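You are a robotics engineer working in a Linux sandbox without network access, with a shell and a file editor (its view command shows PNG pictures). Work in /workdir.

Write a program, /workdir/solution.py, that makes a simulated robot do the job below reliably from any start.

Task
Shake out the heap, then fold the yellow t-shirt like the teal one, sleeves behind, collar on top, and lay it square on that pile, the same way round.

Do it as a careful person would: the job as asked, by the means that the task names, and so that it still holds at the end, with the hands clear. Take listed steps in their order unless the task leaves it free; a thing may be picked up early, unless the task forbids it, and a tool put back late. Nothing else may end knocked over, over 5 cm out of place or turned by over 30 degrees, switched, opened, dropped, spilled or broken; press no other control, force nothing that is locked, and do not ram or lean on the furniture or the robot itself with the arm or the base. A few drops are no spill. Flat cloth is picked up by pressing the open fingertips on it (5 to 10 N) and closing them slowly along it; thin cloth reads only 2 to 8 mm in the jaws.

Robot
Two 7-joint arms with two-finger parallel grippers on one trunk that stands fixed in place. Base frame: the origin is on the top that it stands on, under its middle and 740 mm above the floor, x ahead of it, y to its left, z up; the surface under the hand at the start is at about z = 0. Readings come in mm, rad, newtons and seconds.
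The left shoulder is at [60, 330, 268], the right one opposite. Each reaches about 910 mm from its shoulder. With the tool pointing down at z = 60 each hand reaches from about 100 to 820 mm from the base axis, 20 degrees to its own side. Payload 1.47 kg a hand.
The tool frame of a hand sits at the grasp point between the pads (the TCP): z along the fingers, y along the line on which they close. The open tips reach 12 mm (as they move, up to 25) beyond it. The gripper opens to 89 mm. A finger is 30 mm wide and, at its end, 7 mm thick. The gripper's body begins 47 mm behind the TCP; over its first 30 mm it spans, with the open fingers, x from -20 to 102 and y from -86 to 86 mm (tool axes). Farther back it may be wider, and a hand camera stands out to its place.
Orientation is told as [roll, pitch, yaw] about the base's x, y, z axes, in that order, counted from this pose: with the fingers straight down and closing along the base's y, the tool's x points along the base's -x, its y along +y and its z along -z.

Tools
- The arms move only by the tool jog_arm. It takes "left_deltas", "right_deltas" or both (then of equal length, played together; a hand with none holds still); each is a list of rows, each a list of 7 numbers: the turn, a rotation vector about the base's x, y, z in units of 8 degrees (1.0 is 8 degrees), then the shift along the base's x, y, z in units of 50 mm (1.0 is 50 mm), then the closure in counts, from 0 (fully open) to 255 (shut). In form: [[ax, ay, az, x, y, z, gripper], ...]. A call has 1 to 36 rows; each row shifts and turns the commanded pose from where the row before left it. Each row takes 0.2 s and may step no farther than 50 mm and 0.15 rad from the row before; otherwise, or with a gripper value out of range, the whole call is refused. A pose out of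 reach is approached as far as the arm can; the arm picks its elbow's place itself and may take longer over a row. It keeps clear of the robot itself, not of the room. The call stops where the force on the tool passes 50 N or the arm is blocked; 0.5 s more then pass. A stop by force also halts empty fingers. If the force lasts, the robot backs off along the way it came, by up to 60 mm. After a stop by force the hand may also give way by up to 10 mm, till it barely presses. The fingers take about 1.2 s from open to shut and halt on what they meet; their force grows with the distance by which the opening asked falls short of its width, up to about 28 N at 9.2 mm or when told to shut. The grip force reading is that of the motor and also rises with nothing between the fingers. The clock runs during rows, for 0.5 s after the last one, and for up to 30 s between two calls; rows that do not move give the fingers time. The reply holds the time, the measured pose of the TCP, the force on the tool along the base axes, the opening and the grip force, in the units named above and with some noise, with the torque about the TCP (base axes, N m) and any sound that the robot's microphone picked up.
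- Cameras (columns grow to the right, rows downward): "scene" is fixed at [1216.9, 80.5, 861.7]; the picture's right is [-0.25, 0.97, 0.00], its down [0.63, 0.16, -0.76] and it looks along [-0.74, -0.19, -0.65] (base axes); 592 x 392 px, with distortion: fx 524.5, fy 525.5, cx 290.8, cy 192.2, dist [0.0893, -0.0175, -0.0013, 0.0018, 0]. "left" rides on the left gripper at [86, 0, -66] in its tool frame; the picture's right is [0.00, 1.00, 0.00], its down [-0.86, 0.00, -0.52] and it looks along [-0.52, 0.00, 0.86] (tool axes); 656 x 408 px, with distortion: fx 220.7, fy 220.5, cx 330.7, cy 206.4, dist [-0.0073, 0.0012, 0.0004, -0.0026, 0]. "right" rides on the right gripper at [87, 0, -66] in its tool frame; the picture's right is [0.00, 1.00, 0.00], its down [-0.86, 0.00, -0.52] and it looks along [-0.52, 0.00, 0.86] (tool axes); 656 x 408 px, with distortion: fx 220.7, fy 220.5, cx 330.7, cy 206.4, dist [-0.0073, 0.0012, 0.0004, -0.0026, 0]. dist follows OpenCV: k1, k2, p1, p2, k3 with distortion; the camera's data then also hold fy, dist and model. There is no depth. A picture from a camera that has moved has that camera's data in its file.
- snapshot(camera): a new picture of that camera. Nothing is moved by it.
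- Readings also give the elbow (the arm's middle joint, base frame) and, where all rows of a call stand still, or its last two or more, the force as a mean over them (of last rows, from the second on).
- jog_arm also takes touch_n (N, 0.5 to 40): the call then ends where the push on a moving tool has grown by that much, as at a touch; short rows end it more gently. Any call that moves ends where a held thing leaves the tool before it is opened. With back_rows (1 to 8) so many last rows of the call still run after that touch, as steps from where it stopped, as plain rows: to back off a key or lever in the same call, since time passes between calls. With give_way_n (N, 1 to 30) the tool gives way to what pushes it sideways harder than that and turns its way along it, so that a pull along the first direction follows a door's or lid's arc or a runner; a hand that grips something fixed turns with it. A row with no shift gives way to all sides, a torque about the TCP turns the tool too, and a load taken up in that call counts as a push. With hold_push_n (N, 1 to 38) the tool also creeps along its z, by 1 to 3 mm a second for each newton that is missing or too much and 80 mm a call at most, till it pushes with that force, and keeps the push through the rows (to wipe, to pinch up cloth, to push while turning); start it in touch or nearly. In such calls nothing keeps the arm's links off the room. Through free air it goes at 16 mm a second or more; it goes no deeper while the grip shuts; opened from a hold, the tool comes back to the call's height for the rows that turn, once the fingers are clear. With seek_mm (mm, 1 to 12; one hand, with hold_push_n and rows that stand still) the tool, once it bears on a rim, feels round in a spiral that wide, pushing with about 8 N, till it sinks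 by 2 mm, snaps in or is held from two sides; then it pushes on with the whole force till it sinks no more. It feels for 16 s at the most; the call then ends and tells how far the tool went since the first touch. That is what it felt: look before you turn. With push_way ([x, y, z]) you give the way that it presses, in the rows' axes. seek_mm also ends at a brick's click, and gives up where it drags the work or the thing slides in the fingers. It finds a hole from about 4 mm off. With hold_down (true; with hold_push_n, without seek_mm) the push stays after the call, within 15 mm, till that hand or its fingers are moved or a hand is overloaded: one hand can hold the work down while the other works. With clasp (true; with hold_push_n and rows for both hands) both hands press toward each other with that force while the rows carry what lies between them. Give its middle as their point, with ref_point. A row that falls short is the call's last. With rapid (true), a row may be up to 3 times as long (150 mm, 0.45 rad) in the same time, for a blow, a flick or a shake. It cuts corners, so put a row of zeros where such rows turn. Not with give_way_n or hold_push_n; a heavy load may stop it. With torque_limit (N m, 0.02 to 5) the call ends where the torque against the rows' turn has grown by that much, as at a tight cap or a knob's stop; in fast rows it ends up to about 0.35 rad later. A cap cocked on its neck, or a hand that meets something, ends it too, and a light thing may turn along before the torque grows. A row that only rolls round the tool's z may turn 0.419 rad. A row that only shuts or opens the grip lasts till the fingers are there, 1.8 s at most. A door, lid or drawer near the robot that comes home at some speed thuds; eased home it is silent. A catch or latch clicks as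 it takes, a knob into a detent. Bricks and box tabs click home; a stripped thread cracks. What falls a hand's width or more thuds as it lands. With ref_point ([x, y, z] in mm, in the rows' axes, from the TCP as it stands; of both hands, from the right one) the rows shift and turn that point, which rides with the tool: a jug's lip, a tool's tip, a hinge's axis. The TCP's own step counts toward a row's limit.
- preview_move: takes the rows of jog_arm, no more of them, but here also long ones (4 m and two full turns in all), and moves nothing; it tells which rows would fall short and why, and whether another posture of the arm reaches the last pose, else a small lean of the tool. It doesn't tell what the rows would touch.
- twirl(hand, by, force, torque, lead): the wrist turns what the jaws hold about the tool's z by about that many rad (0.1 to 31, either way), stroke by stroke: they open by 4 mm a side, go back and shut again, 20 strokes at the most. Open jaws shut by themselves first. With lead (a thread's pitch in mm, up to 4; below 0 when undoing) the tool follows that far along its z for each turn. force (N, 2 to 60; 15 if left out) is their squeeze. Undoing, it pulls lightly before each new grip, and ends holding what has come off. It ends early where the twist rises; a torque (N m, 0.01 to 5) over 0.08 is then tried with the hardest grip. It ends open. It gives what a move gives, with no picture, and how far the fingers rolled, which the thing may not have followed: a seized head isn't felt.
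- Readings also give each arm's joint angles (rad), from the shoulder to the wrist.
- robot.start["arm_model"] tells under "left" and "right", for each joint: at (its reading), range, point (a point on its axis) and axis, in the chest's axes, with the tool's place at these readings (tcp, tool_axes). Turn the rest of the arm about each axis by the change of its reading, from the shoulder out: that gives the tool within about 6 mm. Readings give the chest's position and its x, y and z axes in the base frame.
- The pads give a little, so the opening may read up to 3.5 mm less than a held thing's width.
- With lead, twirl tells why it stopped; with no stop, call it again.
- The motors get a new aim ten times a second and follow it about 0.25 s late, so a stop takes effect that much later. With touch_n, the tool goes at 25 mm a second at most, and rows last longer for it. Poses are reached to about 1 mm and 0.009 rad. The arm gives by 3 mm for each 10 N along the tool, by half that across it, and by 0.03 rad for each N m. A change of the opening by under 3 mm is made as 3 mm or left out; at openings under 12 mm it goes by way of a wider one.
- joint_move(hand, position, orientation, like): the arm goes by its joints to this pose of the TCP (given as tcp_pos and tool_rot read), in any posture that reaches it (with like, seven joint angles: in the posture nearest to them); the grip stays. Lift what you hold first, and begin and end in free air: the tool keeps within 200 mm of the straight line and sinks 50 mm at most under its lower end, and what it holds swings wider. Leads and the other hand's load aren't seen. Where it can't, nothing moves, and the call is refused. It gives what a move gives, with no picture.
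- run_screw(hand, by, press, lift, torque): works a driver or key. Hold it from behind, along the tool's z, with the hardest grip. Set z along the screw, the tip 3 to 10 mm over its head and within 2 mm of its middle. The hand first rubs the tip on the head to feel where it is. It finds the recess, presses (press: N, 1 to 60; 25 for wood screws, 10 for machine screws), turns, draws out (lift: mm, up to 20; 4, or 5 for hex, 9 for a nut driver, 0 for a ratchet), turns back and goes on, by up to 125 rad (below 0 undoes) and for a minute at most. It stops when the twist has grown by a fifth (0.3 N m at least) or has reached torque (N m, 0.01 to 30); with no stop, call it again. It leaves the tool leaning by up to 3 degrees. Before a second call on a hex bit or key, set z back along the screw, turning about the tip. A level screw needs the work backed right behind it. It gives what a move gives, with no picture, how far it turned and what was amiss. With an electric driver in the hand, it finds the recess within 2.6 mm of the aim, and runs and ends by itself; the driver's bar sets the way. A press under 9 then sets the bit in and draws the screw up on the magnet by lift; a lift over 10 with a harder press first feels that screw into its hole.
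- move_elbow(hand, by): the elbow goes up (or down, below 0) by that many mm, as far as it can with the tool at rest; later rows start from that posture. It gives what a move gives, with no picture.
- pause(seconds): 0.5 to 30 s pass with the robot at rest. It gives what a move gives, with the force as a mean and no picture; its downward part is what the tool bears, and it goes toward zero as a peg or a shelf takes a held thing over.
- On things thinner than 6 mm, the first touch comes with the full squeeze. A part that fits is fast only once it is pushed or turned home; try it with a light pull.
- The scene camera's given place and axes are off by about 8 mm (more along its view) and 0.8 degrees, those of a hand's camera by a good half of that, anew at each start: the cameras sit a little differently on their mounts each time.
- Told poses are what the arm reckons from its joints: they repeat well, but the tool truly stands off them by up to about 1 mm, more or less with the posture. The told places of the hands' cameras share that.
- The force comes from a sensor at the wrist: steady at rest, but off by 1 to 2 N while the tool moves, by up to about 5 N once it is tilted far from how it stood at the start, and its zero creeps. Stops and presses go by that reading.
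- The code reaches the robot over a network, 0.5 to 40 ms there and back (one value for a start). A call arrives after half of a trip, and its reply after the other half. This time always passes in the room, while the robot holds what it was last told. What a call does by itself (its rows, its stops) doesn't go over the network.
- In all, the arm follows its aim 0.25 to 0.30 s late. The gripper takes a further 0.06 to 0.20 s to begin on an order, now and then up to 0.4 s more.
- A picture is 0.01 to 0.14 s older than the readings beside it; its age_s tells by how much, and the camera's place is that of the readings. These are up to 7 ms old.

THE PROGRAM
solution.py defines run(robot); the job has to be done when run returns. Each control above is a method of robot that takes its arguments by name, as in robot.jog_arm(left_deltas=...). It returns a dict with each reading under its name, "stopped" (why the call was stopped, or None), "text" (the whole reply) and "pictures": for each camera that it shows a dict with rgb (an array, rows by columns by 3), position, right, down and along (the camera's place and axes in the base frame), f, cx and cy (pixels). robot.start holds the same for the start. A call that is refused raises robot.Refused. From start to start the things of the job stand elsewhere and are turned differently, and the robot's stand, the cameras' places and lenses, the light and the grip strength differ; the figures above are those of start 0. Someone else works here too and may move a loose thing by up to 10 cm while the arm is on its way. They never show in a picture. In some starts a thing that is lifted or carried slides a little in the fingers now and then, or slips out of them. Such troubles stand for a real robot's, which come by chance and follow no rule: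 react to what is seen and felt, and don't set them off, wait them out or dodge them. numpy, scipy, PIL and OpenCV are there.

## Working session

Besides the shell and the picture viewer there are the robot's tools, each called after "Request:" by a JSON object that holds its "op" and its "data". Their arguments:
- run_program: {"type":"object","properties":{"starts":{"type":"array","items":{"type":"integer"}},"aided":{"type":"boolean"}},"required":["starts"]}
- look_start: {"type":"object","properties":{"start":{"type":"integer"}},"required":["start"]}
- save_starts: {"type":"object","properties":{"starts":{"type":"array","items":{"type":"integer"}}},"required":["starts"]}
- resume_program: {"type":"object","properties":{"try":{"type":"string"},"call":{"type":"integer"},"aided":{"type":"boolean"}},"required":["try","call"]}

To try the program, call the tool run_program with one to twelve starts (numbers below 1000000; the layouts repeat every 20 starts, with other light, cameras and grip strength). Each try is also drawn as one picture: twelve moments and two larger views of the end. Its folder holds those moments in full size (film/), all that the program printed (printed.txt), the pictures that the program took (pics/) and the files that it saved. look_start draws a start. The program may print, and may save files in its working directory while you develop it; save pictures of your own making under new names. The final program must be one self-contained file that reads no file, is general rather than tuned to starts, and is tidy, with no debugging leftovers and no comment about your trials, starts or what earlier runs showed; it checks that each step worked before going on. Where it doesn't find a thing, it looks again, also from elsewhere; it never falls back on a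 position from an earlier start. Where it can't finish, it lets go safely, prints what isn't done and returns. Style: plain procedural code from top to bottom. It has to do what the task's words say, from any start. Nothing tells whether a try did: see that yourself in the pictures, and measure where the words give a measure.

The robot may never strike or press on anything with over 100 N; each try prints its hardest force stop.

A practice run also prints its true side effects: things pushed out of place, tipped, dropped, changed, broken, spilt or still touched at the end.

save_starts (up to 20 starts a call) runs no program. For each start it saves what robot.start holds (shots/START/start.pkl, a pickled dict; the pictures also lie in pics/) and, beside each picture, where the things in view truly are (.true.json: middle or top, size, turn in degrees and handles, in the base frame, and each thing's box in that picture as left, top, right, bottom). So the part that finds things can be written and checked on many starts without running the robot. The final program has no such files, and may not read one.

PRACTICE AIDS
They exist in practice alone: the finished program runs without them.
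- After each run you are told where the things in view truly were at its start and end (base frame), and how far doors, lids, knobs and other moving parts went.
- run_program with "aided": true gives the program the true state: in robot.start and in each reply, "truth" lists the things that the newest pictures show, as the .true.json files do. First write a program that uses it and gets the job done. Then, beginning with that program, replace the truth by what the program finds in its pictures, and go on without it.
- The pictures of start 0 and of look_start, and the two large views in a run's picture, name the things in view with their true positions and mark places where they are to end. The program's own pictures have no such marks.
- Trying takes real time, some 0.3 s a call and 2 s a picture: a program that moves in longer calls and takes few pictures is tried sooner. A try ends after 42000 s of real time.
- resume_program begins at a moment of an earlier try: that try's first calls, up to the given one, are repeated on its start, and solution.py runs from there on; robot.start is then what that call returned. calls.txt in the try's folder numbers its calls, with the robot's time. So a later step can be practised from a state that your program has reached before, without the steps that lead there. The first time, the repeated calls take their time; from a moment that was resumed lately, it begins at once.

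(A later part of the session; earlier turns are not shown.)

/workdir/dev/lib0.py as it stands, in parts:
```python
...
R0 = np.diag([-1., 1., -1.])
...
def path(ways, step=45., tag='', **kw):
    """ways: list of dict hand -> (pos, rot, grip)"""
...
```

View /workdir/tmp/m0.png

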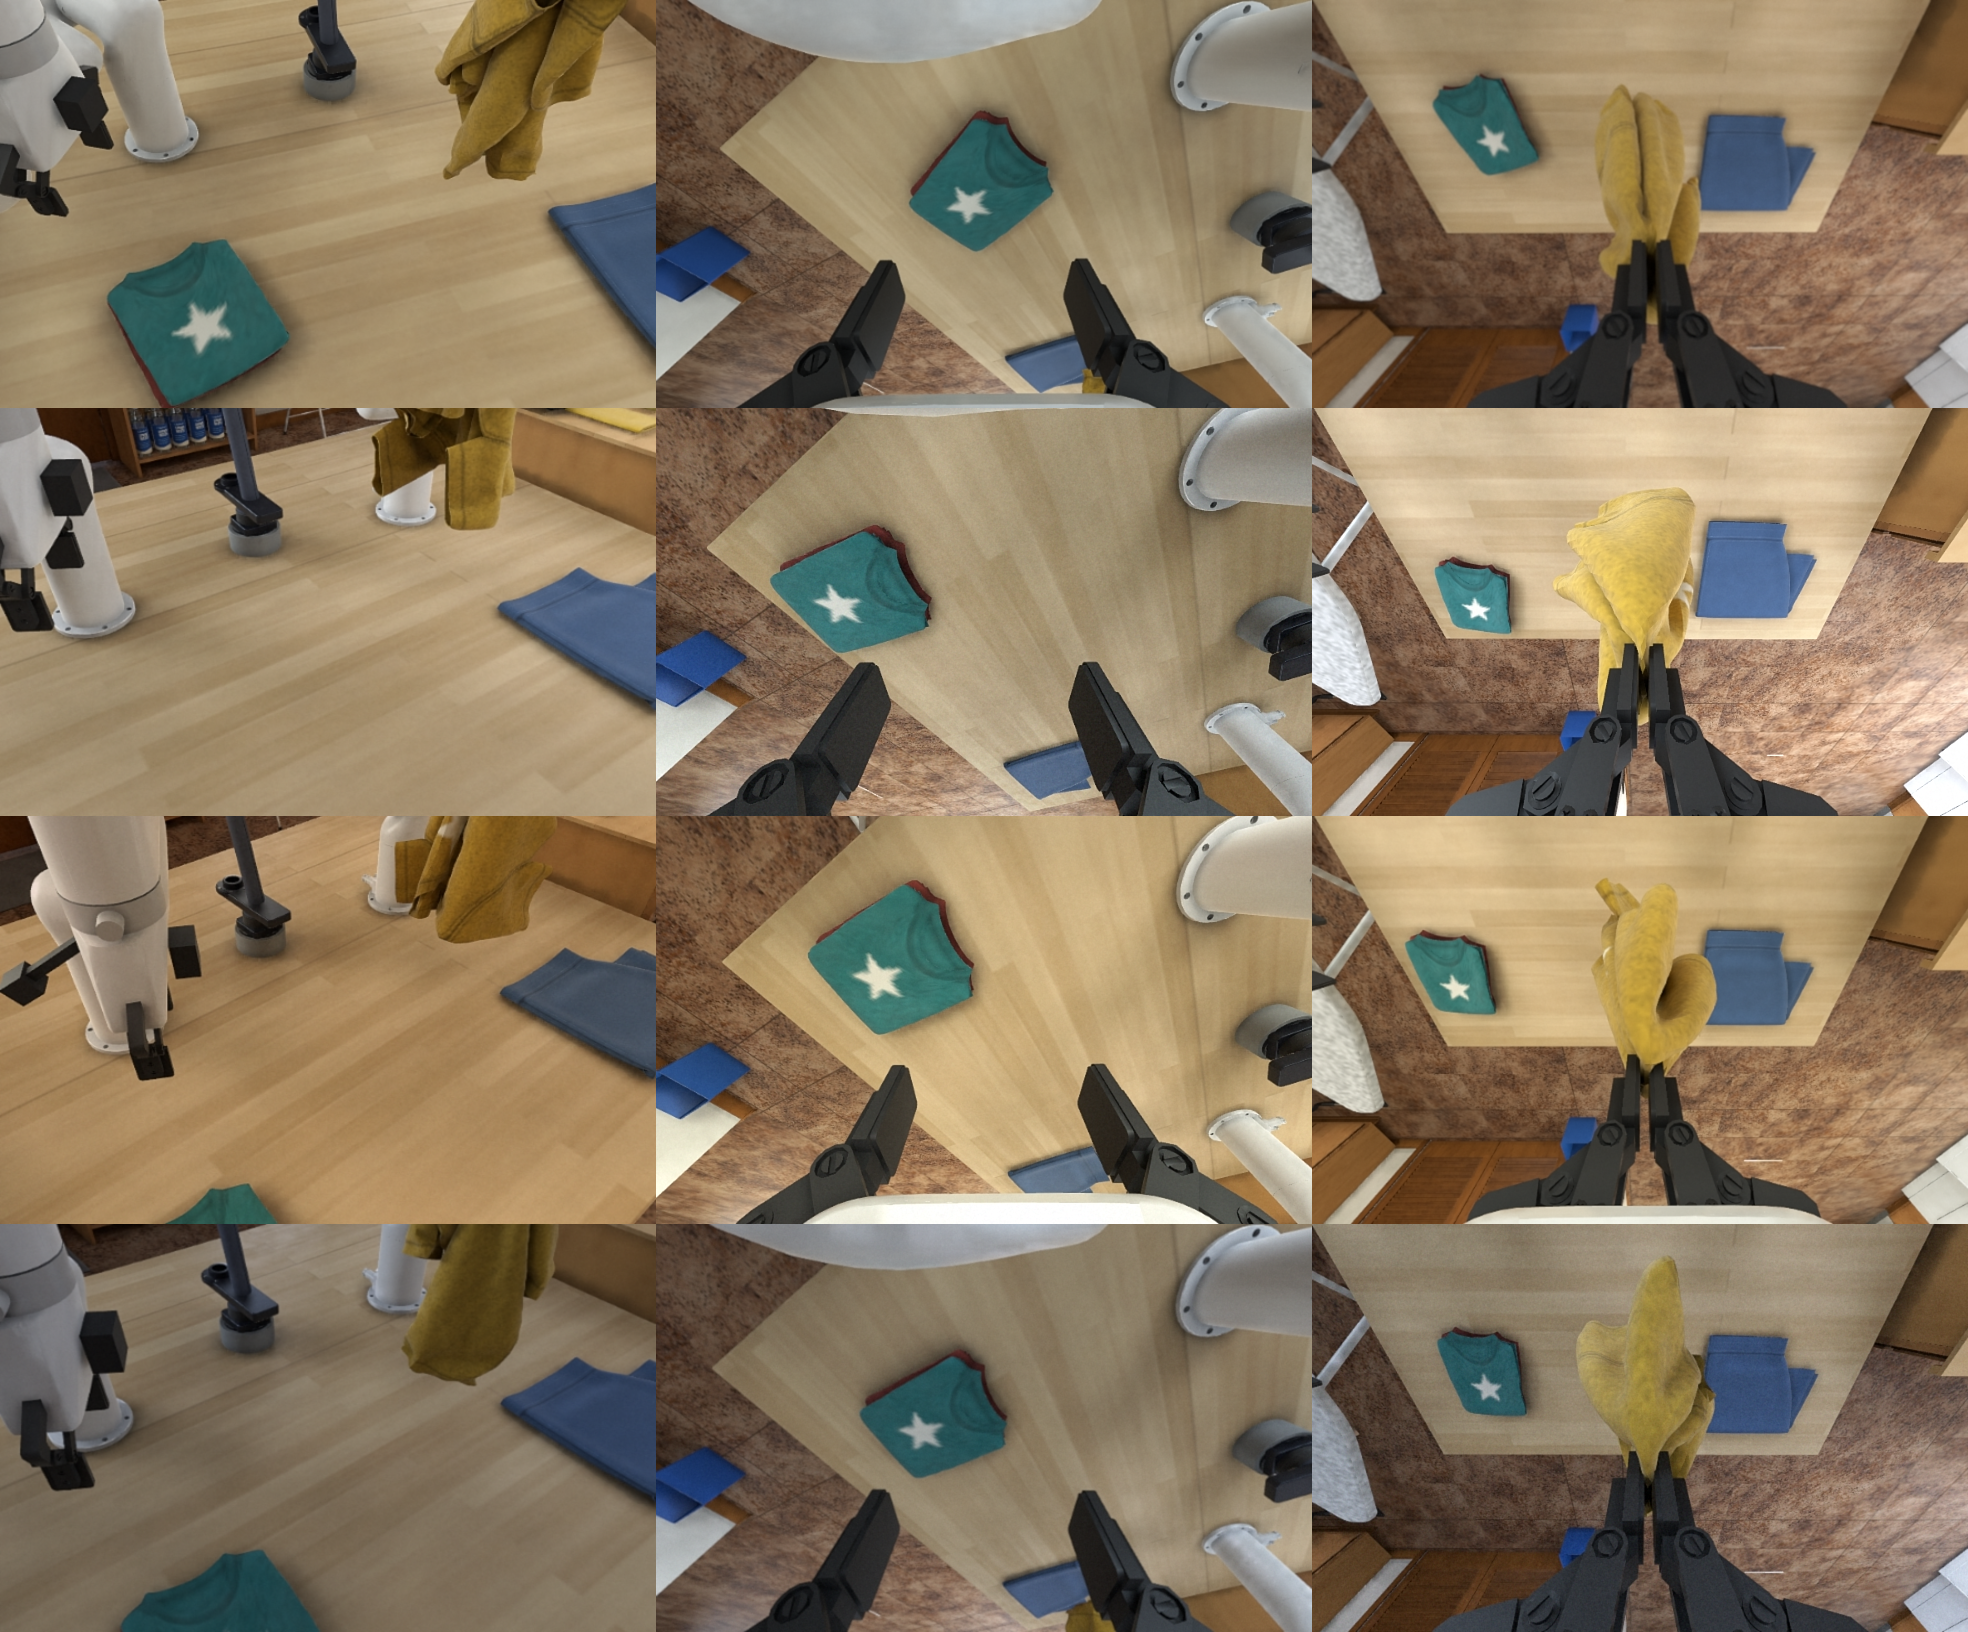

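```bash
cd /workdir; cat > dev/kin.py <<'EOF'
import numpy as np, pickle
from scipy.spatial.transform import Rotation as Rot
_s = pickle.load(open('/workdir/shots/0/start.pkl','rb'))
AM = _s['arm_model']; R0 = np.diag([-1.,1,-1])
def fk(h, q):
    m = AM[h]; R = np.eye(3); t = np.zeros(3); pts=[]; axs=[]
    for i in range(7):
        a = np.array(m['axis'][i]); p = np.array(m['point'][i])
        pts.append(R@p+t); axs.append(R@a)
        Ri = Rot.from_rotvec(a/np.linalg.norm(a)*(q[i]-m['at'][i])).as_matrix()
        t = t + R@(p-Ri@p); R = R@Ri
    off = np.array([0,0,268.])
    return R@np.array(m['tcp'])+t+off, R@np.array(m['tool_axes']).T, np.array(pts)+off, np.array(axs)
def ik(h, p, R, q0=None, it=150):
    m = AM[h]; rg = np.array(m['range']); q = np.array(m['at'] if q0 is None else q0, float)
    T = R.as_matrix()@R0
    for k in range(it):
        P, M, pts, axs = fk(h, q)
        e = np.r_[(p-P)/300, Rot.from_matrix(T@M.T).as_rotvec()]
        if np.linalg.norm(e) < 1e-3: break
        J = np.vstack([np.cross(axs, P-pts).T/300, axs.T])
        e = e*min(1, .3/np.linalg.norm(e))
        w = np.ones(7)
        for _ in range(3):
            dq = w*(J.T@np.linalg.solve((J*w)@J.T+1e-3*np.eye(6), e))
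            bad = ((q+dq < rg[:,0]+.03)|(q+dq > rg[:,1]-.03)) & (w>0)
            if not bad.any(): break
            w[bad]=0
        q = np.clip(q+dq, rg[:,0]+.03, rg[:,1]-.03)
    P, M, pts, axs = fk(h, q)
    return q, np.linalg.norm(P-p), np.degrees(Rot.from_matrix(T@M.T).magnitude())
def E(roll=0, pitch=0, yaw=0): return Rot.from_euler('xyz', [roll, pitch, yaw], degrees=True)
EOF
cat > dev/vis0.py <<'EOF'
def project(cam, P):
    d = np.asarray(P, float) - cam['position']
    z = np.maximum(d @ cam['along'], 1e-3)
    x, y = d @ cam['right'] / z, d @ cam['down'] / z
    k1, k2, p1, p2, k3 = cam['dist']
    r2 = np.minimum(x * x + y * y, 9.)
    k = 1 + r2 * (k1 + r2 * (k2 + r2 * k3))
    u = x * k + 2 * p1 * x * y + p2 * (r2 + 2 * x * x)
    v = y * k + p1 * (r2 + 2 * y * y) + 2 * p2 * x * y
    return np.stack([cam['f'] * u + cam['cx'], cam['fy'] * v + cam['cy']], -1)
def rays(cam, uv):
    K = np.array([[cam['f'], 0, cam['cx']], [0, cam['fy'], cam['cy']], [0, 0, 1]])
    n = cv2.undistortPoints(np.asarray(uv, float).reshape(-1, 1, 2), K, np.array(cam['dist'], float)).reshape(-1, 2)
    return n[:, :1] * cam['right'] + n[:, 1:] * cam['down'] + cam['along']
def on_plane(cam, uv, z):
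    d = rays(cam, uv)
    return cam['position'] + d * ((z - cam['position'][2]) / d[:, 2:])
MM = 2.; X0, X1, Y0, Y1 = 60., 780., -640., 640.
GX, GY = np.meshgrid(np.arange(X0, X1, MM), np.arange(Y0, Y1, MM), indexing='ij')
def ortho(cam, z=4., img=None):
    uv = project(cam, np.stack([GX, GY, np.full_like(GX, z)], -1)).astype(np.float32)
    return cv2.remap(cam['rgb'] if img is None else img, uv[..., 0], uv[..., 1], cv2.INTER_LINEAR)
def cell(p): return (int(round((p[1] - Y0) / MM)), int(round((p[0] - X0) / MM)))
EOF
python3 - <<'EOF'
import numpy as np, cv2, pickle, sys
sys.path.insert(0,'dev'); from kin import *
exec(open('dev/vis0.py').read())
for s in [1,3,6,12]:
    c=pickle.load(open(f'runs/003_start{s}/s003__left.pkl','rb'))
    if s==1: print(on_plane(c,[[1447-1312,232],[1816-1312,232],[1340-1312,100],[1902-1312,10]],0))
# colour statistics
for i in range(0,20):
    st=pickle.load(open(f'shots/{i}/start.pkl','rb'))
    out=[]
    for h in ['left','right']:
        c=st['pictures'][h]; o=ortho(c,40).astype(float)
        def at(x,y,r):
            m=((GX-x)**2+(GY-y)**2<r*r)&(o.sum(2)>0); return o[m]
        y=at(545,0,35); t=at(380,-100,60)
        out.append(f"Y {np.median(y,0)} b/g {np.percentile(y[:,2]/(y[:,1]+1),[5,50,98]).round(2)} T {np.median(t,0)} b/g {np.percentile(t[:,2]/(t[:,1]+1),[2,50,98]).round(2)}")
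    print(i,out[0]); 
for h,p,R in [('left',[420,60,600],E()),('left',[420,60,640],E()),('left',[500,0,600],E(0,-30,0)),('left',[560,-80,600],E(0,-45,0)),('left',[560,-80,700],E(0,-70,0)),('left',[700,0,20],E()),('left',[650,-100,20],E()),('left',[200,-200,20],E()),('left',[180,100,20],E()),('left',[250,300,120],E())]:
    q,e,a=ik(h,np.array(p,float),R); print(p,R.as_euler('xyz',degrees=True).round(),q.round(2),round(e),round(a))
EOF
```

```text
[[ 802.07882874 -615.54450461    0.        ]
 [ 804.35533872  664.10936979    0.        ]
 [ 388.24060271 -693.20815009    0.        ]
 [ 214.7243187   611.17874497    0.        ]]
0 Y [145. 115.  44.] b/g [0.35 0.38 0.45] T [165. 143. 109.] b/g [0.73 0.76 0.8 ]
1 Y [160. 125.  49.] b/g [0.36 0.38 0.48] T [183. 159. 121.] b/g [0.73 0.76 0.8 ]
2 Y [163. 122.  44.] b/g [0.31 0.35 0.42] T [174. 142.  99.] b/g [0.66 0.69 0.74]
3 Y [193. 160.  65.] b/g [0.38 0.4  0.55] T [209. 184. 146.] b/g [0.76 0.79 0.82]
4 Y [189. 152.  62.] b/g [0.39 0.41 0.5 ] T [202. 173. 142.] b/g [0.78 0.82 0.85]
5 Y [125.  97.  35.] b/g [0.33 0.36 0.43] T [136. 114.  83.] b/g [0.69 0.73 0.75]
6 Y [163. 130.  49.] b/g [0.32 0.36 0.49] T [178. 152. 108.] b/g [0.68 0.71 0.75]
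7 Y [156. 120.  43.] b/g [0.32 0.36 0.48] T [163. 135.  93.] b/g [0.66 0.68 0.72]
8 Y [135. 106.  39.] b/g [0.34 0.36 0.48] T [154. 133. 100.] b/g [0.71 0.74 0.78]
9 Y [164. 127.  48.] b/g [0.34 0.37 0.41] T [180. 151. 111.] b/g [0.7  0.73 0.76]
10 Y [141. 115.  43.] b/g [0.33 0.37 0.5 ] T [165. 147. 113.] b/g [0.73 0.77 0.81]
11 Y [160. 125.  44.] b/g [0.23 0.35 0.46] T [173. 146. 107.] b/g [0.69 0.72 0.76]
12 Y [154. 128.  56.] b/g [0.39 0.43 0.58] T [159. 143. 117.] b/g [0.78 0.82 0.86]
13 Y [154. 127.  56.] b/g [0.4  0.44 0.58] T [166. 150. 123.] b/g [0.79 0.82 0.86]
14 Y [121.  92.  33.] b/g [0.25 0.35 0.49] T [143. 121.  86.] b/g [0.67 0.71 0.75]
15 Y [137. 116.  47.] b/g [0.35 0.41 0.55] T [144. 133. 100.] b/g [0.72 0.75 0.79]
16 Y [161. 124.  46.] b/g [0.22 0.36 0.5 ] T [211. 179. 132.] b/g [0.71 0.74 0.78]
17 Y [172. 135.  48.] b/g [0.32 0.36 0.45] T [185. 155. 111.] b/g [0.68 0.71 0.75]
18 Y [140. 104.  39.] b/g [0.23 0.36 0.5 ] T [184. 154. 114.] b/g [0.72 0.74 0.77]
19 Y [149. 124.  51.] b/g [0.37 0.4  0.54] T [164. 149. 114.] b/g [0.73 0.77 0.81]
[420, 60, 600] [0. 0. 0.] [ 0.64  0.26  0.01  0.61 -0.    2.19 -2.5 ] 30 4
[420, 60, 640] [0. 0. 0.] [ 0.14  0.27  0.85  0.63 -0.29  2.2  -2.37] 56 7
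[500, 0, 600] [  0. -30.   0.] [ 0.71  0.36  0.22  0.61 -0.49  1.8  -2.45] 0 0
[560, -80, 600] [  0. -45.   0.] [ 1.13  0.62 -0.79  0.48  0.01  1.5  -2.54] 4 0
[560, -80, 700] [  0. -70.   0.] [ 0.79  0.39  0.29  0.73 -1.11  1.27 -2.22] 0 0
[700, 0, 20] [0. 0. 0.] [ 0.46  1.26  0.04  0.65 -0.04  1.23 -2.65] 0 0
[650, -100, 20] [0. 0. 0.] [ 0.63  1.45  0.    0.3  -0.    1.39 -2.51] 5 0
[200, -200, 20] [0. 0. 0.] [ 1.01  0.59  0.33  1.91 -0.28  0.69 -1.64] 0 0
[180, 100, 20] [0. 0. 0.] [ 0.78 -0.19  0.37  2.99  0.21  0.34 -2.19] 0 0
[250, 300, 120] [0. 0. 0.] [ 0.27 -1.01 -0.14  3.09 -0.14  1.06 -2.88] 0 0
```

```bash
cd /workdir; df -h . | tail -1; cat > dev/lib1.py <<'EOF'
import time, pickle, os, re
import numpy as np, cv2
from scipy import ndimage
from scipy.spatial.transform import Rotation as Rot
HANDS = ('left', 'right'); SIDE = {'left': 1, 'right': -1}; OTHER = {'left': 'right', 'right': 'left'}
S = {}
def log(*a):
    with open('log.txt', 'a') as f: print(*a, file=f)
def start_no(): return int(re.search(r'start(\d+)', os.getcwd()).group(1))
def truth():
    for t in S['r'].get('truth') or []:
        if 'yellow' in t['name']: S['truth'] = t
    return S.get('truth')
def note(tag, r):
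    S['calls'] += 1
    s = f"#{S['calls']} [{tag}] t={r['time_s']:.1f} real={time.time()-S['t0']:.0f} stop={r['stopped']}"
    for h in HANDS:
        s += f"\n    {h[0]} {r[h+'_tcp_pos']} {np.degrees(r[h+'_tool_rot']).round(0)} F{r[h+'_contact_force']} w={r[h+'_width']} g={r[h+'_grip_force']}"
    for l in r['text'].split('\n'):
        if not re.match(r'(time_s|left_|right_|chest|truth|left joints allow|right joints allow)', l): s += '\n    TEXT ' + l
    t = truth()
    if t: s += f"\n    T {np.array(t['own_corners']).astype(int).tolist()} neck {t['neck']} open {t['lies_open']} top {t['top_z']}"
    log(s)
def begin(robot):
    S.update(robot=robot, r=robot.start, n=0, calls=0, t0=time.time(), grip={}, yaw={}, lean={})
    for h in HANDS:
        w = robot.start[h + '_width']
        S['grip'][h] = 255 if w < 20 else counts(w)
        yaw = np.degrees(robot.start[h + '_tool_rot'][2])
        S['yaw'][h] = SIDE[h] * ((SIDE[h] * yaw + 70) % 360 - 70)
def counts(width): return int(np.clip(round(255 * (1 - width / 89.)), 0, 255))
def pos(h): return np.array(S['r'][h + '_tcp_pos'], float)
def state(h):
    """x, y, z, yaw (degrees, unwrapped), lean x, lean y (degrees toward which the fingers point)"""
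    R = Rot.from_euler('xyz', S['r'][h + '_tool_rot'])
    f = R.apply([0, 0, -1.]); n = np.hypot(f[0], f[1])
    lean = f[:2] / max(n, 1e-9) * np.degrees(np.arctan2(n, -f[2]))
    yaw = np.degrees((turn([0, 0, 0, 0, *lean]).inv() * R).as_rotvec()[2])
    S['yaw'][h] += (yaw - S['yaw'][h] + 180) % 360 - 180
    return np.r_[pos(h), S['yaw'][h], lean]
def turn(s): return Rot.from_rotvec(np.radians([s[5], -s[4], 0])) * Rot.from_rotvec([0, 0, np.radians(s[3])])
def P(p=None, z=None, yaw=None, lean=None, grip=None): return dict(p=p, z=z, yaw=yaw, lean=lean, grip=grip)
def path(ways, step=45., tag='', **kw):
    hands = [h for h in HANDS if any(h in w for w in ways)]
    cur = {h: state(h) for h in hands}; rows = {h: [] for h in hands}; poses = {h: [] for h in hands}
    for w in ways:
        n = w.get('n', 1); st = w.get('step', step); goal = {}
        for h in hands:
            g = cur[h].copy(); a = w.get(h) or P()
            if a['p'] is not None: g[:len(a['p'])] = a['p']
            if a['z'] is not None: g[2] = a['z']
            if a['yaw'] is not None: g[3] = a['yaw']
            if a['lean'] is not None: g[4:] = a['lean']
            goal[h] = g; d = g - cur[h]
            n = max(n, int(np.ceil(np.linalg.norm(d[:3]) / st)), int(np.ceil(np.hypot(d[3], np.hypot(d[4], d[5])) / (20 if kw.get('rapid') else 8.2))))
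        for h in hands:
            a = w.get(h) or P(); g0 = S['grip'][h]; g1 = g0 if a['grip'] is None else a['grip']
            for i in range(n):
                s0, s1 = (cur[h] + (goal[h] - cur[h]) * k / n for k in (i, i + 1))
                g = g0 + (g1 - g0) * (i + 1) / n if w.get('ramp') else g1
                rows[h].append([float(v) for v in (*(np.degrees((turn(s1) * turn(s0).inv()).as_rotvec()) / 8), *((s1 - s0)[:3] / 50), round(g))])
                poses[h].append(s1)
            cur[h] = goal[h]; S['grip'][h] = g1
    N = len(rows[hands[0]])
    for i in range(0, N, 36):
        S['r'] = r = S['robot'].jog_arm(**{h + '_deltas': rows[h][i:i + 36] for h in hands}, **kw)
        for h in hands: S['yaw'][h] = poses[h][min(i + 35, N - 1)][3]
        note(tag, r)
        if r['stopped']: break
    for h in hands:
        e = state(h) - cur[h]
        if np.abs(e).max() > 6: log('    SHORT', h, e.round())
    return r
def move(n=1, ramp=False, left=None, right=None, **kw):
    w = {'n': n, 'ramp': ramp}
    if left: w['left'] = left
    if right: w['right'] = right
    return path([w], **kw)
def snap(c, name=''):
    r = S['robot'].snapshot(camera=c); p = r['pictures'][c]; S['calls'] += 1
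    d = {k: (np.array(p[k]) if k in ('rgb', 'position', 'right', 'down', 'along', 'dist') else p[k]) for k in p}
    for t in r.get('truth') or []:
        if 'yellow' in t['name']: S['truth'] = t
    S['n'] += 1
    m = dict(d); m['rgb'] = cv2.imencode('.png', d['rgb'])[1]; m['truth'] = r.get('truth'); m['read'] = {k: v for k, v in S['r'].items() if k.startswith(('left', 'right'))}
    pickle.dump(m, open(f"s{S['n']:03d}_{name}_{c}.pkl", 'wb'))
    return d
def yaw_for(h, xy, closing, near=None):
    """The yaw at which the jaws close along a direction (degrees)."""
    az = np.degrees(np.arctan2(xy[1] - 330 * SIDE[h], xy[0] - 60))
    near = S['yaw'][h] if near is None else near
    options = [y for y in closing - 90 + 180 * np.arange(-4, 5) if 20 <= SIDE[h] * (y - az) <= 335]
    return float(min(options, key=lambda y: abs(y - near)))
def tip(width): return 12 + 13 * np.sqrt(max(0., 1 - (width / 89.) ** 2))
def angle(v): return float(np.degrees(np.arctan2(v[1], v[0])))
def unit(v): return np.asarray(v, float) / max(np.linalg.norm(v), 1e-9)
EOF
cat > dev/e2.py <<'EOF'
def yellow(cam):
    im = cv2.GaussianBlur(cam['rgb'], (0, 0), .7).astype(np.float32) + 1
    r, g, b = im[..., 0], im[..., 1], im[..., 2]
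    return (b / g < .56) & (g / r > .62) & (g / r < 1.0) & (g > 30)
def shirt_mask(cam, z=6.):
    m = ortho(cam, z, yellow(cam).astype(np.uint8) * 255) > 127
    m &= (GX < 790) & (np.abs(GY) < 590)
    m = ndimage.binary_opening(m, iterations=2)
    lab, n = ndimage.label(m)
    if not n: return m
    return ndimage.binary_fill_holes(lab == 1 + np.argmax(ndimage.sum(m, lab, range(1, n + 1))))
def pts(m): return np.c_[GX[m], GY[m]]
def pinch(spots, width=50., force=6., tag='pinch', rows=5):
    """spots: hand -> (xy, closing direction)"""
    path([{h: P(p=xy, z=110, yaw=yaw_for(h, xy, c), lean=(0, 0), grip=counts(width)) for h, (xy, c) in spots.items()}], step=90, rapid=True, tag=tag + ' above')
    for h in spots: snap(h, 'pre')
    move(**{h: P(p=xy, z=tip(width) + 7) for h, (xy, c) in spots.items()}, step=35, tag=tag + ' down')
    path([{'n': 4, **{h: P() for h in spots}}, {'n': rows, 'ramp': True, **{h: P(grip=255) for h in spots}}], hold_push_n=force, tag=tag + ' shut')
def shake(hands, n=2, amp=70):
    z = {h: pos(h)[2] for h in hands}; ways = []
    for i in range(n):
        ways += [{h: P(z=z[h] - amp) for h in hands}, {h: P() for h in hands}, {h: P(z=z[h]) for h in hands}, {h: P() for h in hands}]
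    path(ways, step=150, rapid=True, tag='shake')
def lift_drag(a, top, low, look=True):
    s = SIDE[a]; b = OTHER[a]
    path([{a: P(p=(600, -90 * s), z=top, yaw=-10 * s, lean=np.array([.8, -.6 * s]) * (65 if top > 560 else 45)), b: P(p=(300, -330 * s), z=330, yaw=-90 * s - 0, lean=(0, 0), grip=0)}], step=60, rapid=True, tag='lift')
    shake([a])
    snap('scene', 'hang')
    path([{a: P(p=(450, 45 * s), z=low + (top - low) * .35, yaw=0, lean=np.array([.8, -.6 * s]) * 25)}, {a: P(p=(200, 270 * s), z=low, yaw=30 * s, lean=(0, 0)), b: P(p=(400, -110 * s), z=330, yaw=-20 * s)}], step=45, tag='drag')
def tail(a):
    b = OTHER[a]; cam = snap(b, 'tail'); p = pts(shirt_mask(cam))
    d = np.linalg.norm(p - pos(a)[:2], axis=1); end = p[d > d.max() - 4].mean(0)
    inward = unit(p[np.linalg.norm(p - end, axis=1) < 60].mean(0) - end)
    log('    tail', end.round(), inward.round(2), d.max())
    return end, inward
def lay(x0, x1, top):
    y = {h: pos(h)[1] for h in HANDS}
    path([{h: P(p=(x0 + (x1 - x0) * .4, y[h]), z=top * .42) for h in HANDS}, {h: P(p=(x1 + 40, y[h]), z=70) for h in HANDS}, {h: P(p=(x1, y[h]), z=40) for h in HANDS}], step=40, tag='lay')
    path([{h: P(grip=counts(50)) for h in HANDS}, {h: P(z=150) for h in HANDS}], tag='release')
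def survey(name):
    move(left=P(p=(330, 130), z=430, yaw=0, lean=(0, 0), grip=0), right=P(p=(330, -130), z=430, yaw=0, lean=(0, 0), grip=0), step=100, rapid=True, tag='survey')
    return [snap(h, name) for h in HANDS]
def stretch(far, force):
    mid = (pos('left') + pos('right')) / 2
    move(**{h: P(p=(mid[0], mid[1] + SIDE[h] * far / 2)) for h in HANDS}, step=5, touch_n=force, tag='stretch')
def run(robot):
    begin(robot); no = start_no(); truth()
    p = pts(shirt_mask(robot.start['pictures']['left'], 45)); c = p.mean(0); log('heap', c)
    move(left=P(p=c, z=160, grip=counts(45)), right=P(p=(300, -330), z=330, yaw=-90), step=100, rapid=True, tag='above')
    path([{'left': P(z=70)}], tag='down')
    path([{'left': P(grip=255)}, {'n': 3, 'left': P(z=75)}, {'left': P(z=200)}], tag='shut+lift')
    lift_drag('left', 520, 150)
    for a in HANDS:
        b = OTHER[a]
        end, inward = tail(a)
        pinch({b: (end + inward * 24, angle(inward) + (90 if no % 2 else 0))}, width=55 if no % 2 else 45)
        if a == 'left':
            move(left=P(p=(200, 270), grip=0), right=P(z=80), tag='hand over')
            lift_drag('right', 680, 230)
    gap = np.linalg.norm(pos('left') - pos('right')); log('gap', gap)
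    path([{'left': P(z=200)}, {h: P(p=(560, SIDE[h] * 240), z=430, yaw=SIDE[h] * 90) for h in HANDS}], step=45, tag='both up')
    stretch(680, 2.5)
    move(**{h: P(p=(560, pos(h)[1] - SIDE[h] * 10)) for h in HANDS}, tag='ease')
    shake(HANDS); snap('scene', 'diag')
    lay(560, 230, 430)
    cams = survey('diag')
    p = pts(shirt_mask(cams[0]) | shirt_mask(cams[1]))
    t = truth(); hem = sorted([np.array(q[:2]) for q in t['own_corners'][:2]], key=lambda q: -q[1])
    spots = {}
    for h, q in zip(HANDS, hem):
        inward = unit(p[np.linalg.norm(p - q, axis=1) < 60].mean(0) - q)
        spots[h] = (q + inward * 22, angle(inward) + (90 if no % 4 < 2 else 0))
    pinch(spots)
    path([{h: P(z=120) for h in HANDS}, {h: P(p=(560, SIDE[h] * 110), z=490, yaw=SIDE[h] * 180 if 0 else SIDE[h] * 5, lean=(30, 0)) for h in HANDS}], tag='both up')
    stretch(400, 2.5)
    move(**{h: P(p=(560, pos(h)[1] - SIDE[h] * 5)) for h in HANDS}, tag='ease')
    shake(HANDS); snap('scene', 'hem')
    y = {h: pos(h)[1] for h in HANDS}
    path([{h: P(p=(430, y[h]), z=220, lean=(15, 0)) for h in HANDS}, {h: P(p=(240, y[h]), z=70, lean=(0, 0)) for h in HANDS}, {h: P(p=(190, y[h]), z=40) for h in HANDS}], step=40, tag='lay')
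    path([{h: P(grip=counts(50)) for h in HANDS}, {h: P(z=150) for h in HANDS}], tag='release')
    survey('flat')
EOF
cat dev/lib1.py dev/vis0.py dev/e2.py > solution.py
cat > dev/mock.py <<'EOF'
"""Kinematic stand-in for the robot: catches coding slips and poses out of reach."""
import sys, os, pickle, numpy as np, cv2, json, copy
sys.path.insert(0, '/workdir/dev')
from kin import *
class Refused(Exception): pass
class Mock:
    Refused = Refused
    def __init__(s, n):
        s.start = pickle.load(open(f'/workdir/shots/{n}/start.pkl', 'rb'))
        s.start['truth'] = json.load(open(f'/workdir/shots/{n}/pics/000_left.true.json'))['things']
        s.r = {k: v for k, v in s.start.items() if k != 'pictures'}
        s.q = {h: np.array(s.r[h + '_joint angles']) for h in ('left', 'right')}
    def jog_arm(s, left_deltas=None, right_deltas=None, rapid=False, **kw):
        r = s.r = dict(s.r)
        if left_deltas and right_deltas: assert len(left_deltas) == len(right_deltas)
        for h, rows in (('left', left_deltas), ('right', right_deltas)):
            if not rows: continue
            assert 1 <= len(rows) <= 36
            p = np.array(r[h + '_tcp_pos'], float); R = Rot.from_euler('xyz', r[h + '_tool_rot']); worst = (0, 0, None)
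            for w in rows:
                w = np.array(w); k = 3 if rapid else 1
                assert np.linalg.norm(w[3:6]) <= k + 1e-6 and np.radians(np.linalg.norm(w[:3]) * 8) <= .15 * k + 1e-6 and 0 <= w[6] <= 255, w
                p = p + w[3:6] * 50; R = Rot.from_rotvec(np.radians(w[:3] * 8)) * R
                s.q[h], e, a = ik(h, p, R, s.q[h], 30)
                if e + a * 3 > worst[0] + worst[1] * 3: worst = (e, a, p.round(), R.as_euler('xyz', degrees=True).round(), s.q[h].round(2))
            if worst[0] > 2 or worst[1] > 1: print('REACH', h, 't', round(r['time_s'], 1), worst)
            r[h + '_tcp_pos'] = p.round(1).tolist(); r[h + '_tool_rot'] = R.as_euler('xyz').round(4).tolist(); r[h + '_width'] = max(4, 89 * (1 - w[6] / 255)); n = len(rows)
        r['time_s'] += n * .2 + .5; r['text'] = ''; r['pictures'] = {}
        return r
    def snapshot(s, camera):
        return dict(s.r, pictures={camera: s.start['pictures'][camera]})
if __name__ == '__main__':
    n = int(sys.argv[1]); d = f'/workdir/tmp/mock_start{n}'; os.system(f'rm -rf {d}'); os.makedirs(d); os.chdir(d)
    g = {}; exec(open('/workdir/solution.py').read(), g); m = Mock(n); g['run'](m); print('time', m.r['time_s'])
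EOF
python3 dev/mock.py 1; grep '^#' tmp/mock_start1/log.txt
```

```text
/dev/vda        252G  1.5G   80G   2% /
REACH left t 41.4 (np.float64(6.039107113934286), np.float64(1.0331983314379858), array([230., 330.,  40.]), array([ 0.,  0., 90.]), array([-0.85, -1.99,  1.56,  3.13,  1.55,  2.  , -2.41]))
REACH right t 41.4 (np.float64(8.90484389813788), np.float64(1.5032322641268898), array([ 230., -330.,   40.]), array([  0.,   0., -90.]), array([ 0.88, -1.88, -1.51,  3.11, -1.5 ,  1.9 , -0.72]))
REACH left t 44.9 (np.float64(6.039107113933856), np.float64(1.033198331438061), array([230., 330.,  40.]), array([ 0.,  0., 90.]), array([-0.85, -1.99,  1.56,  3.13,  1.55,  2.  , -2.41]))
REACH right t 44.9 (np.float64(8.90484389813397), np.float64(1.5032322641277627), array([ 230., -330.,   40.]), array([  0.,   0., -90.]), array([ 0.88, -1.88, -1.51,  3.11, -1.5 ,  1.9 , -0.72]))
REACH left t 64.0 (np.float64(8.36415316722307), np.float64(1.3750244797100022), array([190., 195.,  40.]), array([0., 0., 5.]), array([ 0.1 , -0.91,  1.12,  3.1 ,  1.07,  0.94, -2.89]))
REACH left t 67.9 (np.float64(8.36338965695492), np.float64(1.3748989847719117), array([190., 195.,  40.]), array([0., 0., 5.]), array([ 0.1 , -0.91,  1.12,  3.1 ,  1.07,  0.95, -2.89]))
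time 70.5
#1 [above] t=1.5 real=0 stop=None
#2 [down] t=2.4 real=0 stop=None
#3 [shut+lift] t=4.3 real=0 stop=None
#4 [lift] t=6.0 real=0 stop=None
#5 [shake] t=8.1 real=0 stop=None
#7 [drag] t=11.8 real=0 stop=None
#9 [pinch above] t=13.1 real=0 stop=None
#11 [pinch down] t=14.2 real=0 stop=None
#12 [pinch shut] t=16.5 real=0 stop=None
#13 [hand over] t=17.4 real=0 stop=None
#14 [lift] t=20.1 real=0 stop=None
#15 [shake] t=22.2 real=0 stop=None
#17 [drag] t=26.1 real=0 stop=None
#19 [pinch above] t=27.4 real=0 stop=None
#21 [pinch down] t=28.5 real=0 stop=None
#22 [pinch shut] t=30.8 real=0 stop=None
#23 [both up] t=34.1 real=0 stop=None
#24 [stretch] t=38.6 real=0 stop=None
#25 [ease] t=39.3 real=0 stop=None
#26 [shake] t=41.4 real=0 stop=None
#28 [lay] t=44.9 real=1 stop=None
#29 [release] t=46.2 real=1 stop=None
#30 [survey] t=47.7 real=1 stop=None
#33 [pinch above] t=49.6 real=1 stop=None
#36 [pinch down] t=50.7 real=1 stop=None
#37 [pinch shut] t=53.0 real=1 stop=None
#38 [both up] t=57.1 real=1 stop=None
#39 [stretch] t=61.2 real=1 stop=None
#40 [ease] t=61.9 real=1 stop=None
#41 [shake] t=64.0 real=1 stop=None
#43 [lay] t=67.9 real=1 stop=None
#44 [release] t=69.2 real=1 stop=None
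#45 [survey] t=70.5 real=1 stop=None
```

```bash
cd /workdir; python3 - <<'EOF'
s=open('dev/e2.py').read()
s=s.replace("{h: P(p=(x1 + 40, y[h]), z=70) for h in HANDS}","{h: P(p=(x1 + 40, y[h]), z=70, lean=(-18, 0)) for h in HANDS}").replace("lay(560, 230, 430)","lay(560, 240, 430)")
s=s.replace("{h: P(p=(240, y[h]), z=70, lean=(0, 0)) for h in HANDS}, {h: P(p=(190, y[h]), z=40) for h in HANDS}","{h: P(p=(250, y[h]), z=70, lean=(-18, 0), yaw=SIDE[h]*5) for h in HANDS}, {h: P(p=(200, y[h]), z=40) for h in HANDS}")
open('dev/e2.py','w').write(s)
EOF
cat dev/lib1.py dev/vis0.py dev/e2.py > solution.py; python3 dev/mock.py 1
```

```text
time 70.3
```

Request:
{"op": "run_program", "data": {"starts": [0,1,2,3,4,6,7,8,12,13,14,15], "aided": true}}

```text
start 0: the program ran to its end; ended at 93 s after 47 calls; force stops 0; side effects: none; picture: runs/004_start0/film.png
truly, at the start (base frame, mm): small yellow t-shirt middle [550.0, 3.0, 35.0], its own corners (two of the hem, then the upper outer ends) [[557.0, 47.0, 1.0], [577.0, -3.0, 2.0], [559.0, -113.0, 1.0], [492.0, 43.0, 1.0]], the middle of its top edge [549.0, -27.0, 56.0], 18% lying open; folded small teal t-shirt middle [440.0, -355.0, 31.0], turned 68.0 degrees; folded small red t-shirt middle [431.0, -360.0, 10.0], turned 65.0 degrees; blue shorts middle [578.0, 359.0, 9.0], its own corners (two of the hem, then the upper outer ends) [[516.0, 541.0, 5.0], [501.0, 521.0, 13.0], [423.0, 408.0, 2.0], [424.0, 418.0, 14.0]], the middle of its top edge [420.0, 228.0, 17.0], 33% lying open
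truly, at the end (base frame, mm): small yellow t-shirt middle [250.0, 48.0, 12.0], its own corners (two of the hem, then the upper outer ends) [[185.0, 110.0, 34.0], [216.0, -113.0, 4.0], [260.0, 83.0, 20.0], [349.0, 115.0, 1.0]], the middle of its top edge [344.0, 165.0, 3.0], 37% lying open

start 1: the program ran to its end; ended at 87 s after 47 calls; force stops 0; side effects: none; picture: runs/004_start1/film.png
truly, at the start (base frame, mm): small yellow t-shirt middle [550.0, 3.0, 35.0], its own corners (two of the hem, then the upper outer ends) [[557.0, 47.0, 1.0], [577.0, -3.0, 2.0], [559.0, -113.0, 1.0], [492.0, 43.0, 1.0]], the middle of its top edge [549.0, -27.0, 56.0], 18% lying open; folded small teal t-shirt middle [450.0, -332.0, 31.0], turned 106.0 degrees; folded small red t-shirt middle [440.0, -344.0, 10.0], turned 103.0 degrees; blue shorts middle [578.0, 359.0, 9.0], its own corners (two of the hem, then the upper outer ends) [[516.0, 541.0, 5.0], [501.0, 521.0, 13.0], [423.0, 408.0, 2.0], [424.0, 418.0, 14.0]], the middle of its top edge [420.0, 228.0, 17.0], 33% lying open
truly, at the end (base frame, mm): small yellow t-shirt middle [256.0, 46.0, 17.0], its own corners (two of the hem, then the upper outer ends) [[209.0, -58.0, 18.0], [154.0, 126.0, 10.0], [396.0, 97.0, 1.0], [223.0, 3.0, 25.0]], the middle of its top edge [324.0, 53.0, 26.0], 27% lying open

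start 2: the program ran to its end; ended at 67 s after 47 calls; force stops 0; side effects: none; picture: runs/004_start2/film.png
truly, at the start (base frame, mm): small yellow t-shirt middle [550.0, 3.0, 35.0], its own corners (two of the hem, then the upper outer ends) [[557.0, 47.0, 1.0], [577.0, -3.0, 2.0], [559.0, -113.0, 1.0], [492.0, 43.0, 1.0]], the middle of its top edge [549.0, -27.0, 56.0], 18% lying open; folded small teal t-shirt middle [487.0, -392.0, 31.0], turned 82.0 degrees; folded small red t-shirt middle [477.0, -388.0, 10.0], turned 80.0 degrees
truly, at the end (base frame, mm): small yellow t-shirt middle [244.0, 221.0, 18.0], its own corners (two of the hem, then the upper outer ends) [[387.0, 145.0, 6.0], [319.0, 113.0, 11.0], [307.0, 201.0, 32.0], [223.0, 169.0, 1.0]], the middle of its top edge [226.0, 295.0, 27.0], 30% lying open

start 3: the program ran to its end; ended at 84 s after 47 calls; force stops 0; side effects: none; picture: runs/004_start3/film.png
truly, at the start (base frame, mm): small yellow t-shirt middle [553.0, -1.0, 32.0], its own corners (two of the hem, then the upper outer ends) [[474.0, -6.0, 1.0], [546.0, 3.0, 1.0], [602.0, -99.0, 1.0], [498.0, 76.0, 1.0]], the middle of its top edge [637.0, -23.0, 5.0], 21% lying open; folded small teal t-shirt middle [636.0, -430.0, 31.0], turned 79.0 degrees; folded small red t-shirt middle [626.0, -428.0, 10.0], turned 77.0 degrees; blue shorts middle [578.0, 359.0, 9.0], its own corners (two of the hem, then the upper outer ends) [[516.0, 541.0, 5.0], [501.0, 521.0, 13.0], [423.0, 408.0, 2.0], [424.0, 418.0, 14.0]], the middle of its top edge [420.0, 228.0, 17.0], 33% lying open
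truly, at the end (base frame, mm): small yellow t-shirt middle [346.0, 187.0, 18.0], its own corners (two of the hem, then the upper outer ends) [[191.0, 161.0, 7.0], [236.0, 269.0, 34.0], [479.0, 255.0, 16.0], [398.0, 151.0, 1.0]], the middle of its top edge [476.0, 140.0, 2.0], 34% lying open

start 4: the program ran to its end; ended at 75 s after 47 calls; force stops 0; side effects: none; picture: runs/004_start4/film.png
truly, at the start (base frame, mm): small yellow t-shirt middle [553.0, -1.0, 32.0], its own corners (two of the hem, then the upper outer ends) [[474.0, -5.0, 1.0], [546.0, 4.0, 1.0], [602.0, -99.0, 1.0], [498.0, 76.0, 1.0]], the middle of its top edge [637.0, -23.0, 5.0], 21% lying open; folded small teal t-shirt middle [575.0, -336.0, 31.0], turned 99.0 degrees; folded small red t-shirt middle [564.0, -348.0, 10.0], turned 97.0 degrees
truly, at the end (base frame, mm): small yellow t-shirt middle [234.0, 241.0, 17.0], its own corners (two of the hem, then the upper outer ends) [[204.0, 154.0, 10.0], [206.0, 235.0, 23.0], [386.0, 202.0, 5.0], [275.0, 110.0, 1.0]], the middle of its top edge [337.0, 192.0, 4.0], 32% lying open

start 6: the program ran to its end; ended at 66 s after 47 calls; force stops 0; side effects: dry tee is still touched; picture: runs/004_start6/film.png
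truly, at the start (base frame, mm): small yellow t-shirt middle [547.0, -19.0, 32.0], its own corners (two of the hem, then the upper outer ends) [[626.0, -15.0, 1.0], [554.0, -24.0, 1.0], [498.0, 79.0, 1.0], [602.0, -96.0, 1.0]], the middle of its top edge [463.0, 3.0, 5.0], 21% lying open; folded small teal t-shirt middle [540.0, -458.0, 31.0], turned 85.0 degrees; folded small red t-shirt middle [530.0, -456.0, 10.0], turned 82.0 degrees; blue shorts middle [578.0, 359.0, 9.0], its own corners (two of the hem, then the upper outer ends) [[516.0, 541.0, 5.0], [501.0, 521.0, 13.0], [423.0, 408.0, 2.0], [424.0, 418.0, 14.0]], the middle of its top edge [420.0, 228.0, 17.0], 33% lying open
truly, at the end (base frame, mm): small yellow t-shirt middle [242.0, 224.0, 20.0], its own corners (two of the hem, then the upper outer ends) [[293.0, 300.0, 2.0], [233.0, 257.0, 2.0], [249.0, 127.0, 1.0], [399.0, 161.0, 8.0]], the middle of its top edge [369.0, 172.0, 2.0], 28% lying open

start 7: the program ran to its end; ended at 69 s after 47 calls; force stops 0; side effects: none; picture: runs/004_start7/film.png
truly, at the start (base frame, mm): small yellow t-shirt middle [547.0, -19.0, 32.0], its own corners (two of the hem, then the upper outer ends) [[626.0, -15.0, 1.0], [554.0, -24.0, 1.0], [498.0, 79.0, 1.0], [602.0, -96.0, 1.0]], the middle of its top edge [463.0, 3.0, 5.0], 21% lying open; folded small teal t-shirt middle [612.0, -438.0, 31.0], turned 97.0 degrees; folded small red t-shirt middle [600.0, -447.0, 10.0], turned 94.0 degrees
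truly, at the end (base frame, mm): small yellow t-shirt middle [244.0, 223.0, 23.0], its own corners (two of the hem, then the upper outer ends) [[293.0, 273.0, 2.0], [219.0, 261.0, 2.0], [244.0, 203.0, 1.0], [419.0, 193.0, 7.0]], the middle of its top edge [340.0, 126.0, 1.0], 31% lying open

start 8: the program ran to its end; ended at 87 s after 47 calls; force stops 0; side effects: none; picture: runs/004_start8/film.png
truly, at the start (base frame, mm): small yellow t-shirt middle [553.0, -1.0, 32.0], its own corners (two of the hem, then the upper outer ends) [[474.0, -6.0, 1.0], [546.0, 3.0, 1.0], [602.0, -99.0, 1.0], [498.0, 76.0, 1.0]], the middle of its top edge [637.0, -23.0, 5.0], 21% lying open; folded small teal t-shirt middle [549.0, -434.0, 31.0], turned 113.0 degrees; folded small red t-shirt middle [542.0, -442.0, 10.0], turned 110.0 degrees
truly, at the end (base frame, mm): small yellow t-shirt middle [339.0, 14.0, 6.0], its own corners (two of the hem, then the upper outer ends) [[218.0, 124.0, 15.0], [197.0, -130.0, 28.0], [471.0, -197.0, 12.0], [443.0, 212.0, 17.0]], the middle of its top edge [522.0, 24.0, 2.0], 80% lying open

start 12: the program ran to its end; ended at 91 s after 47 calls; force stops 0; side effects: none; picture: runs/004_start12/film.png
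truly, at the start (base frame, mm): small yellow t-shirt middle [550.0, -23.0, 35.0], its own corners (two of the hem, then the upper outer ends) [[543.0, -67.0, 1.0], [523.0, -17.0, 2.0], [541.0, 92.0, 1.0], [608.0, -63.0, 1.0]], the middle of its top edge [551.0, 7.0, 56.0], 18% lying open; folded small teal t-shirt middle [523.0, -356.0, 31.0], turned 86.0 degrees; folded small red t-shirt middle [513.0, -355.0, 10.0], turned 84.0 degrees
truly, at the end (base frame, mm): small yellow t-shirt middle [283.0, 54.0, 13.0], its own corners (two of the hem, then the upper outer ends) [[216.0, -125.0, 10.0], [215.0, 119.0, 18.0], [405.0, 145.0, 1.0], [231.0, 106.0, 32.0]], the middle of its top edge [424.0, 135.0, 20.0], 39% lying open

start 13: the program ran to its end; ended at 78 s after 47 calls; force stops 0; side effects: dry tee is still touched; picture: runs/004_start13/film.png
truly, at the start (base frame, mm): small yellow t-shirt middle [547.0, -19.0, 32.0], its own corners (two of the hem, then the upper outer ends) [[626.0, -15.0, 1.0], [554.0, -24.0, 1.0], [498.0, 79.0, 1.0], [602.0, -96.0, 1.0]], the middle of its top edge [463.0, 3.0, 5.0], 21% lying open; folded small teal t-shirt middle [446.0, -455.0, 31.0], turned 79.0 degrees; folded small red t-shirt middle [436.0, -453.0, 10.0], turned 76.0 degrees; blue shorts middle [578.0, 359.0, 9.0], its own corners (two of the hem, then the upper outer ends) [[516.0, 541.0, 5.0], [501.0, 522.0, 13.0], [423.0, 408.0, 2.0], [424.0, 418.0, 14.0]], the middle of its top edge [420.0, 228.0, 17.0], 33% lying open
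truly, at the end (base frame, mm): small yellow t-shirt middle [247.0, 231.0, 21.0], its own corners (two of the hem, then the upper outer ends) [[281.0, 317.0, 2.0], [233.0, 261.0, 12.0], [237.0, 204.0, 1.0], [387.0, 137.0, 6.0]], the middle of its top edge [363.0, 155.0, 2.0], 27% lying open

start 14: the program ran to its end; ended at 74 s after 47 calls; force stops 0; side effects: dry tee is still touched; picture: runs/004_start14/film.png
truly, at the start (base frame, mm): small yellow t-shirt middle [550.0, -23.0, 35.0], its own corners (two of the hem, then the upper outer ends) [[543.0, -67.0, 1.0], [523.0, -17.0, 2.0], [541.0, 93.0, 1.0], [608.0, -63.0, 1.0]], the middle of its top edge [551.0, 7.0, 56.0], 18% lying open; folded small teal t-shirt middle [462.0, -425.0, 31.0], turned 118.0 degrees; folded small red t-shirt middle [456.0, -430.0, 10.0], turned 115.0 degrees; blue shorts middle [578.0, 359.0, 9.0], its own corners (two of the hem, then the upper outer ends) [[516.0, 541.0, 5.0], [501.0, 522.0, 13.0], [423.0, 408.0, 2.0], [424.0, 418.0, 14.0]], the middle of its top edge [420.0, 228.0, 17.0], 33% lying open
truly, at the end (base frame, mm): small yellow t-shirt middle [262.0, 213.0, 21.0], its own corners (two of the hem, then the upper outer ends) [[426.0, 79.0, 14.0], [386.0, 146.0, 2.0], [224.0, 241.0, 1.0], [336.0, 225.0, 1.0]], the middle of its top edge [159.0, 278.0, 14.0], 32% lying open

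start 15: the program ran to its end; ended at 78 s after 47 calls; force stops 0; side effects: none; picture: runs/004_start15/film.png
truly, at the start (base frame, mm): small yellow t-shirt middle [547.0, -19.0, 32.0], its own corners (two of the hem, then the upper outer ends) [[626.0, -15.0, 1.0], [554.0, -24.0, 1.0], [498.0, 79.0, 1.0], [602.0, -96.0, 1.0]], the middle of its top edge [463.0, 3.0, 5.0], 21% lying open; folded small teal t-shirt middle [582.0, -399.0, 31.0], turned 113.0 degrees; folded small red t-shirt middle [574.0, -407.0, 10.0], turned 110.0 degrees
truly, at the end (base frame, mm): small yellow t-shirt middle [245.0, 218.0, 18.0], its own corners (two of the hem, then the upper outer ends) [[317.0, 260.0, 2.0], [234.0, 271.0, 2.0], [251.0, 122.0, 1.0], [425.0, 173.0, 5.0]], the middle of its top edge [355.0, 142.0, 2.0], 31% lying open
```

```bash
cd /workdir; ls runs
```

```text
002_start0
003_start1
003_start12
003_start3
003_start6
004_start0
004_start1
004_start12
004_start13
004_start14
004_start15
004_start2
004_start3
004_start4
004_start6
004_start7
004_start8
```

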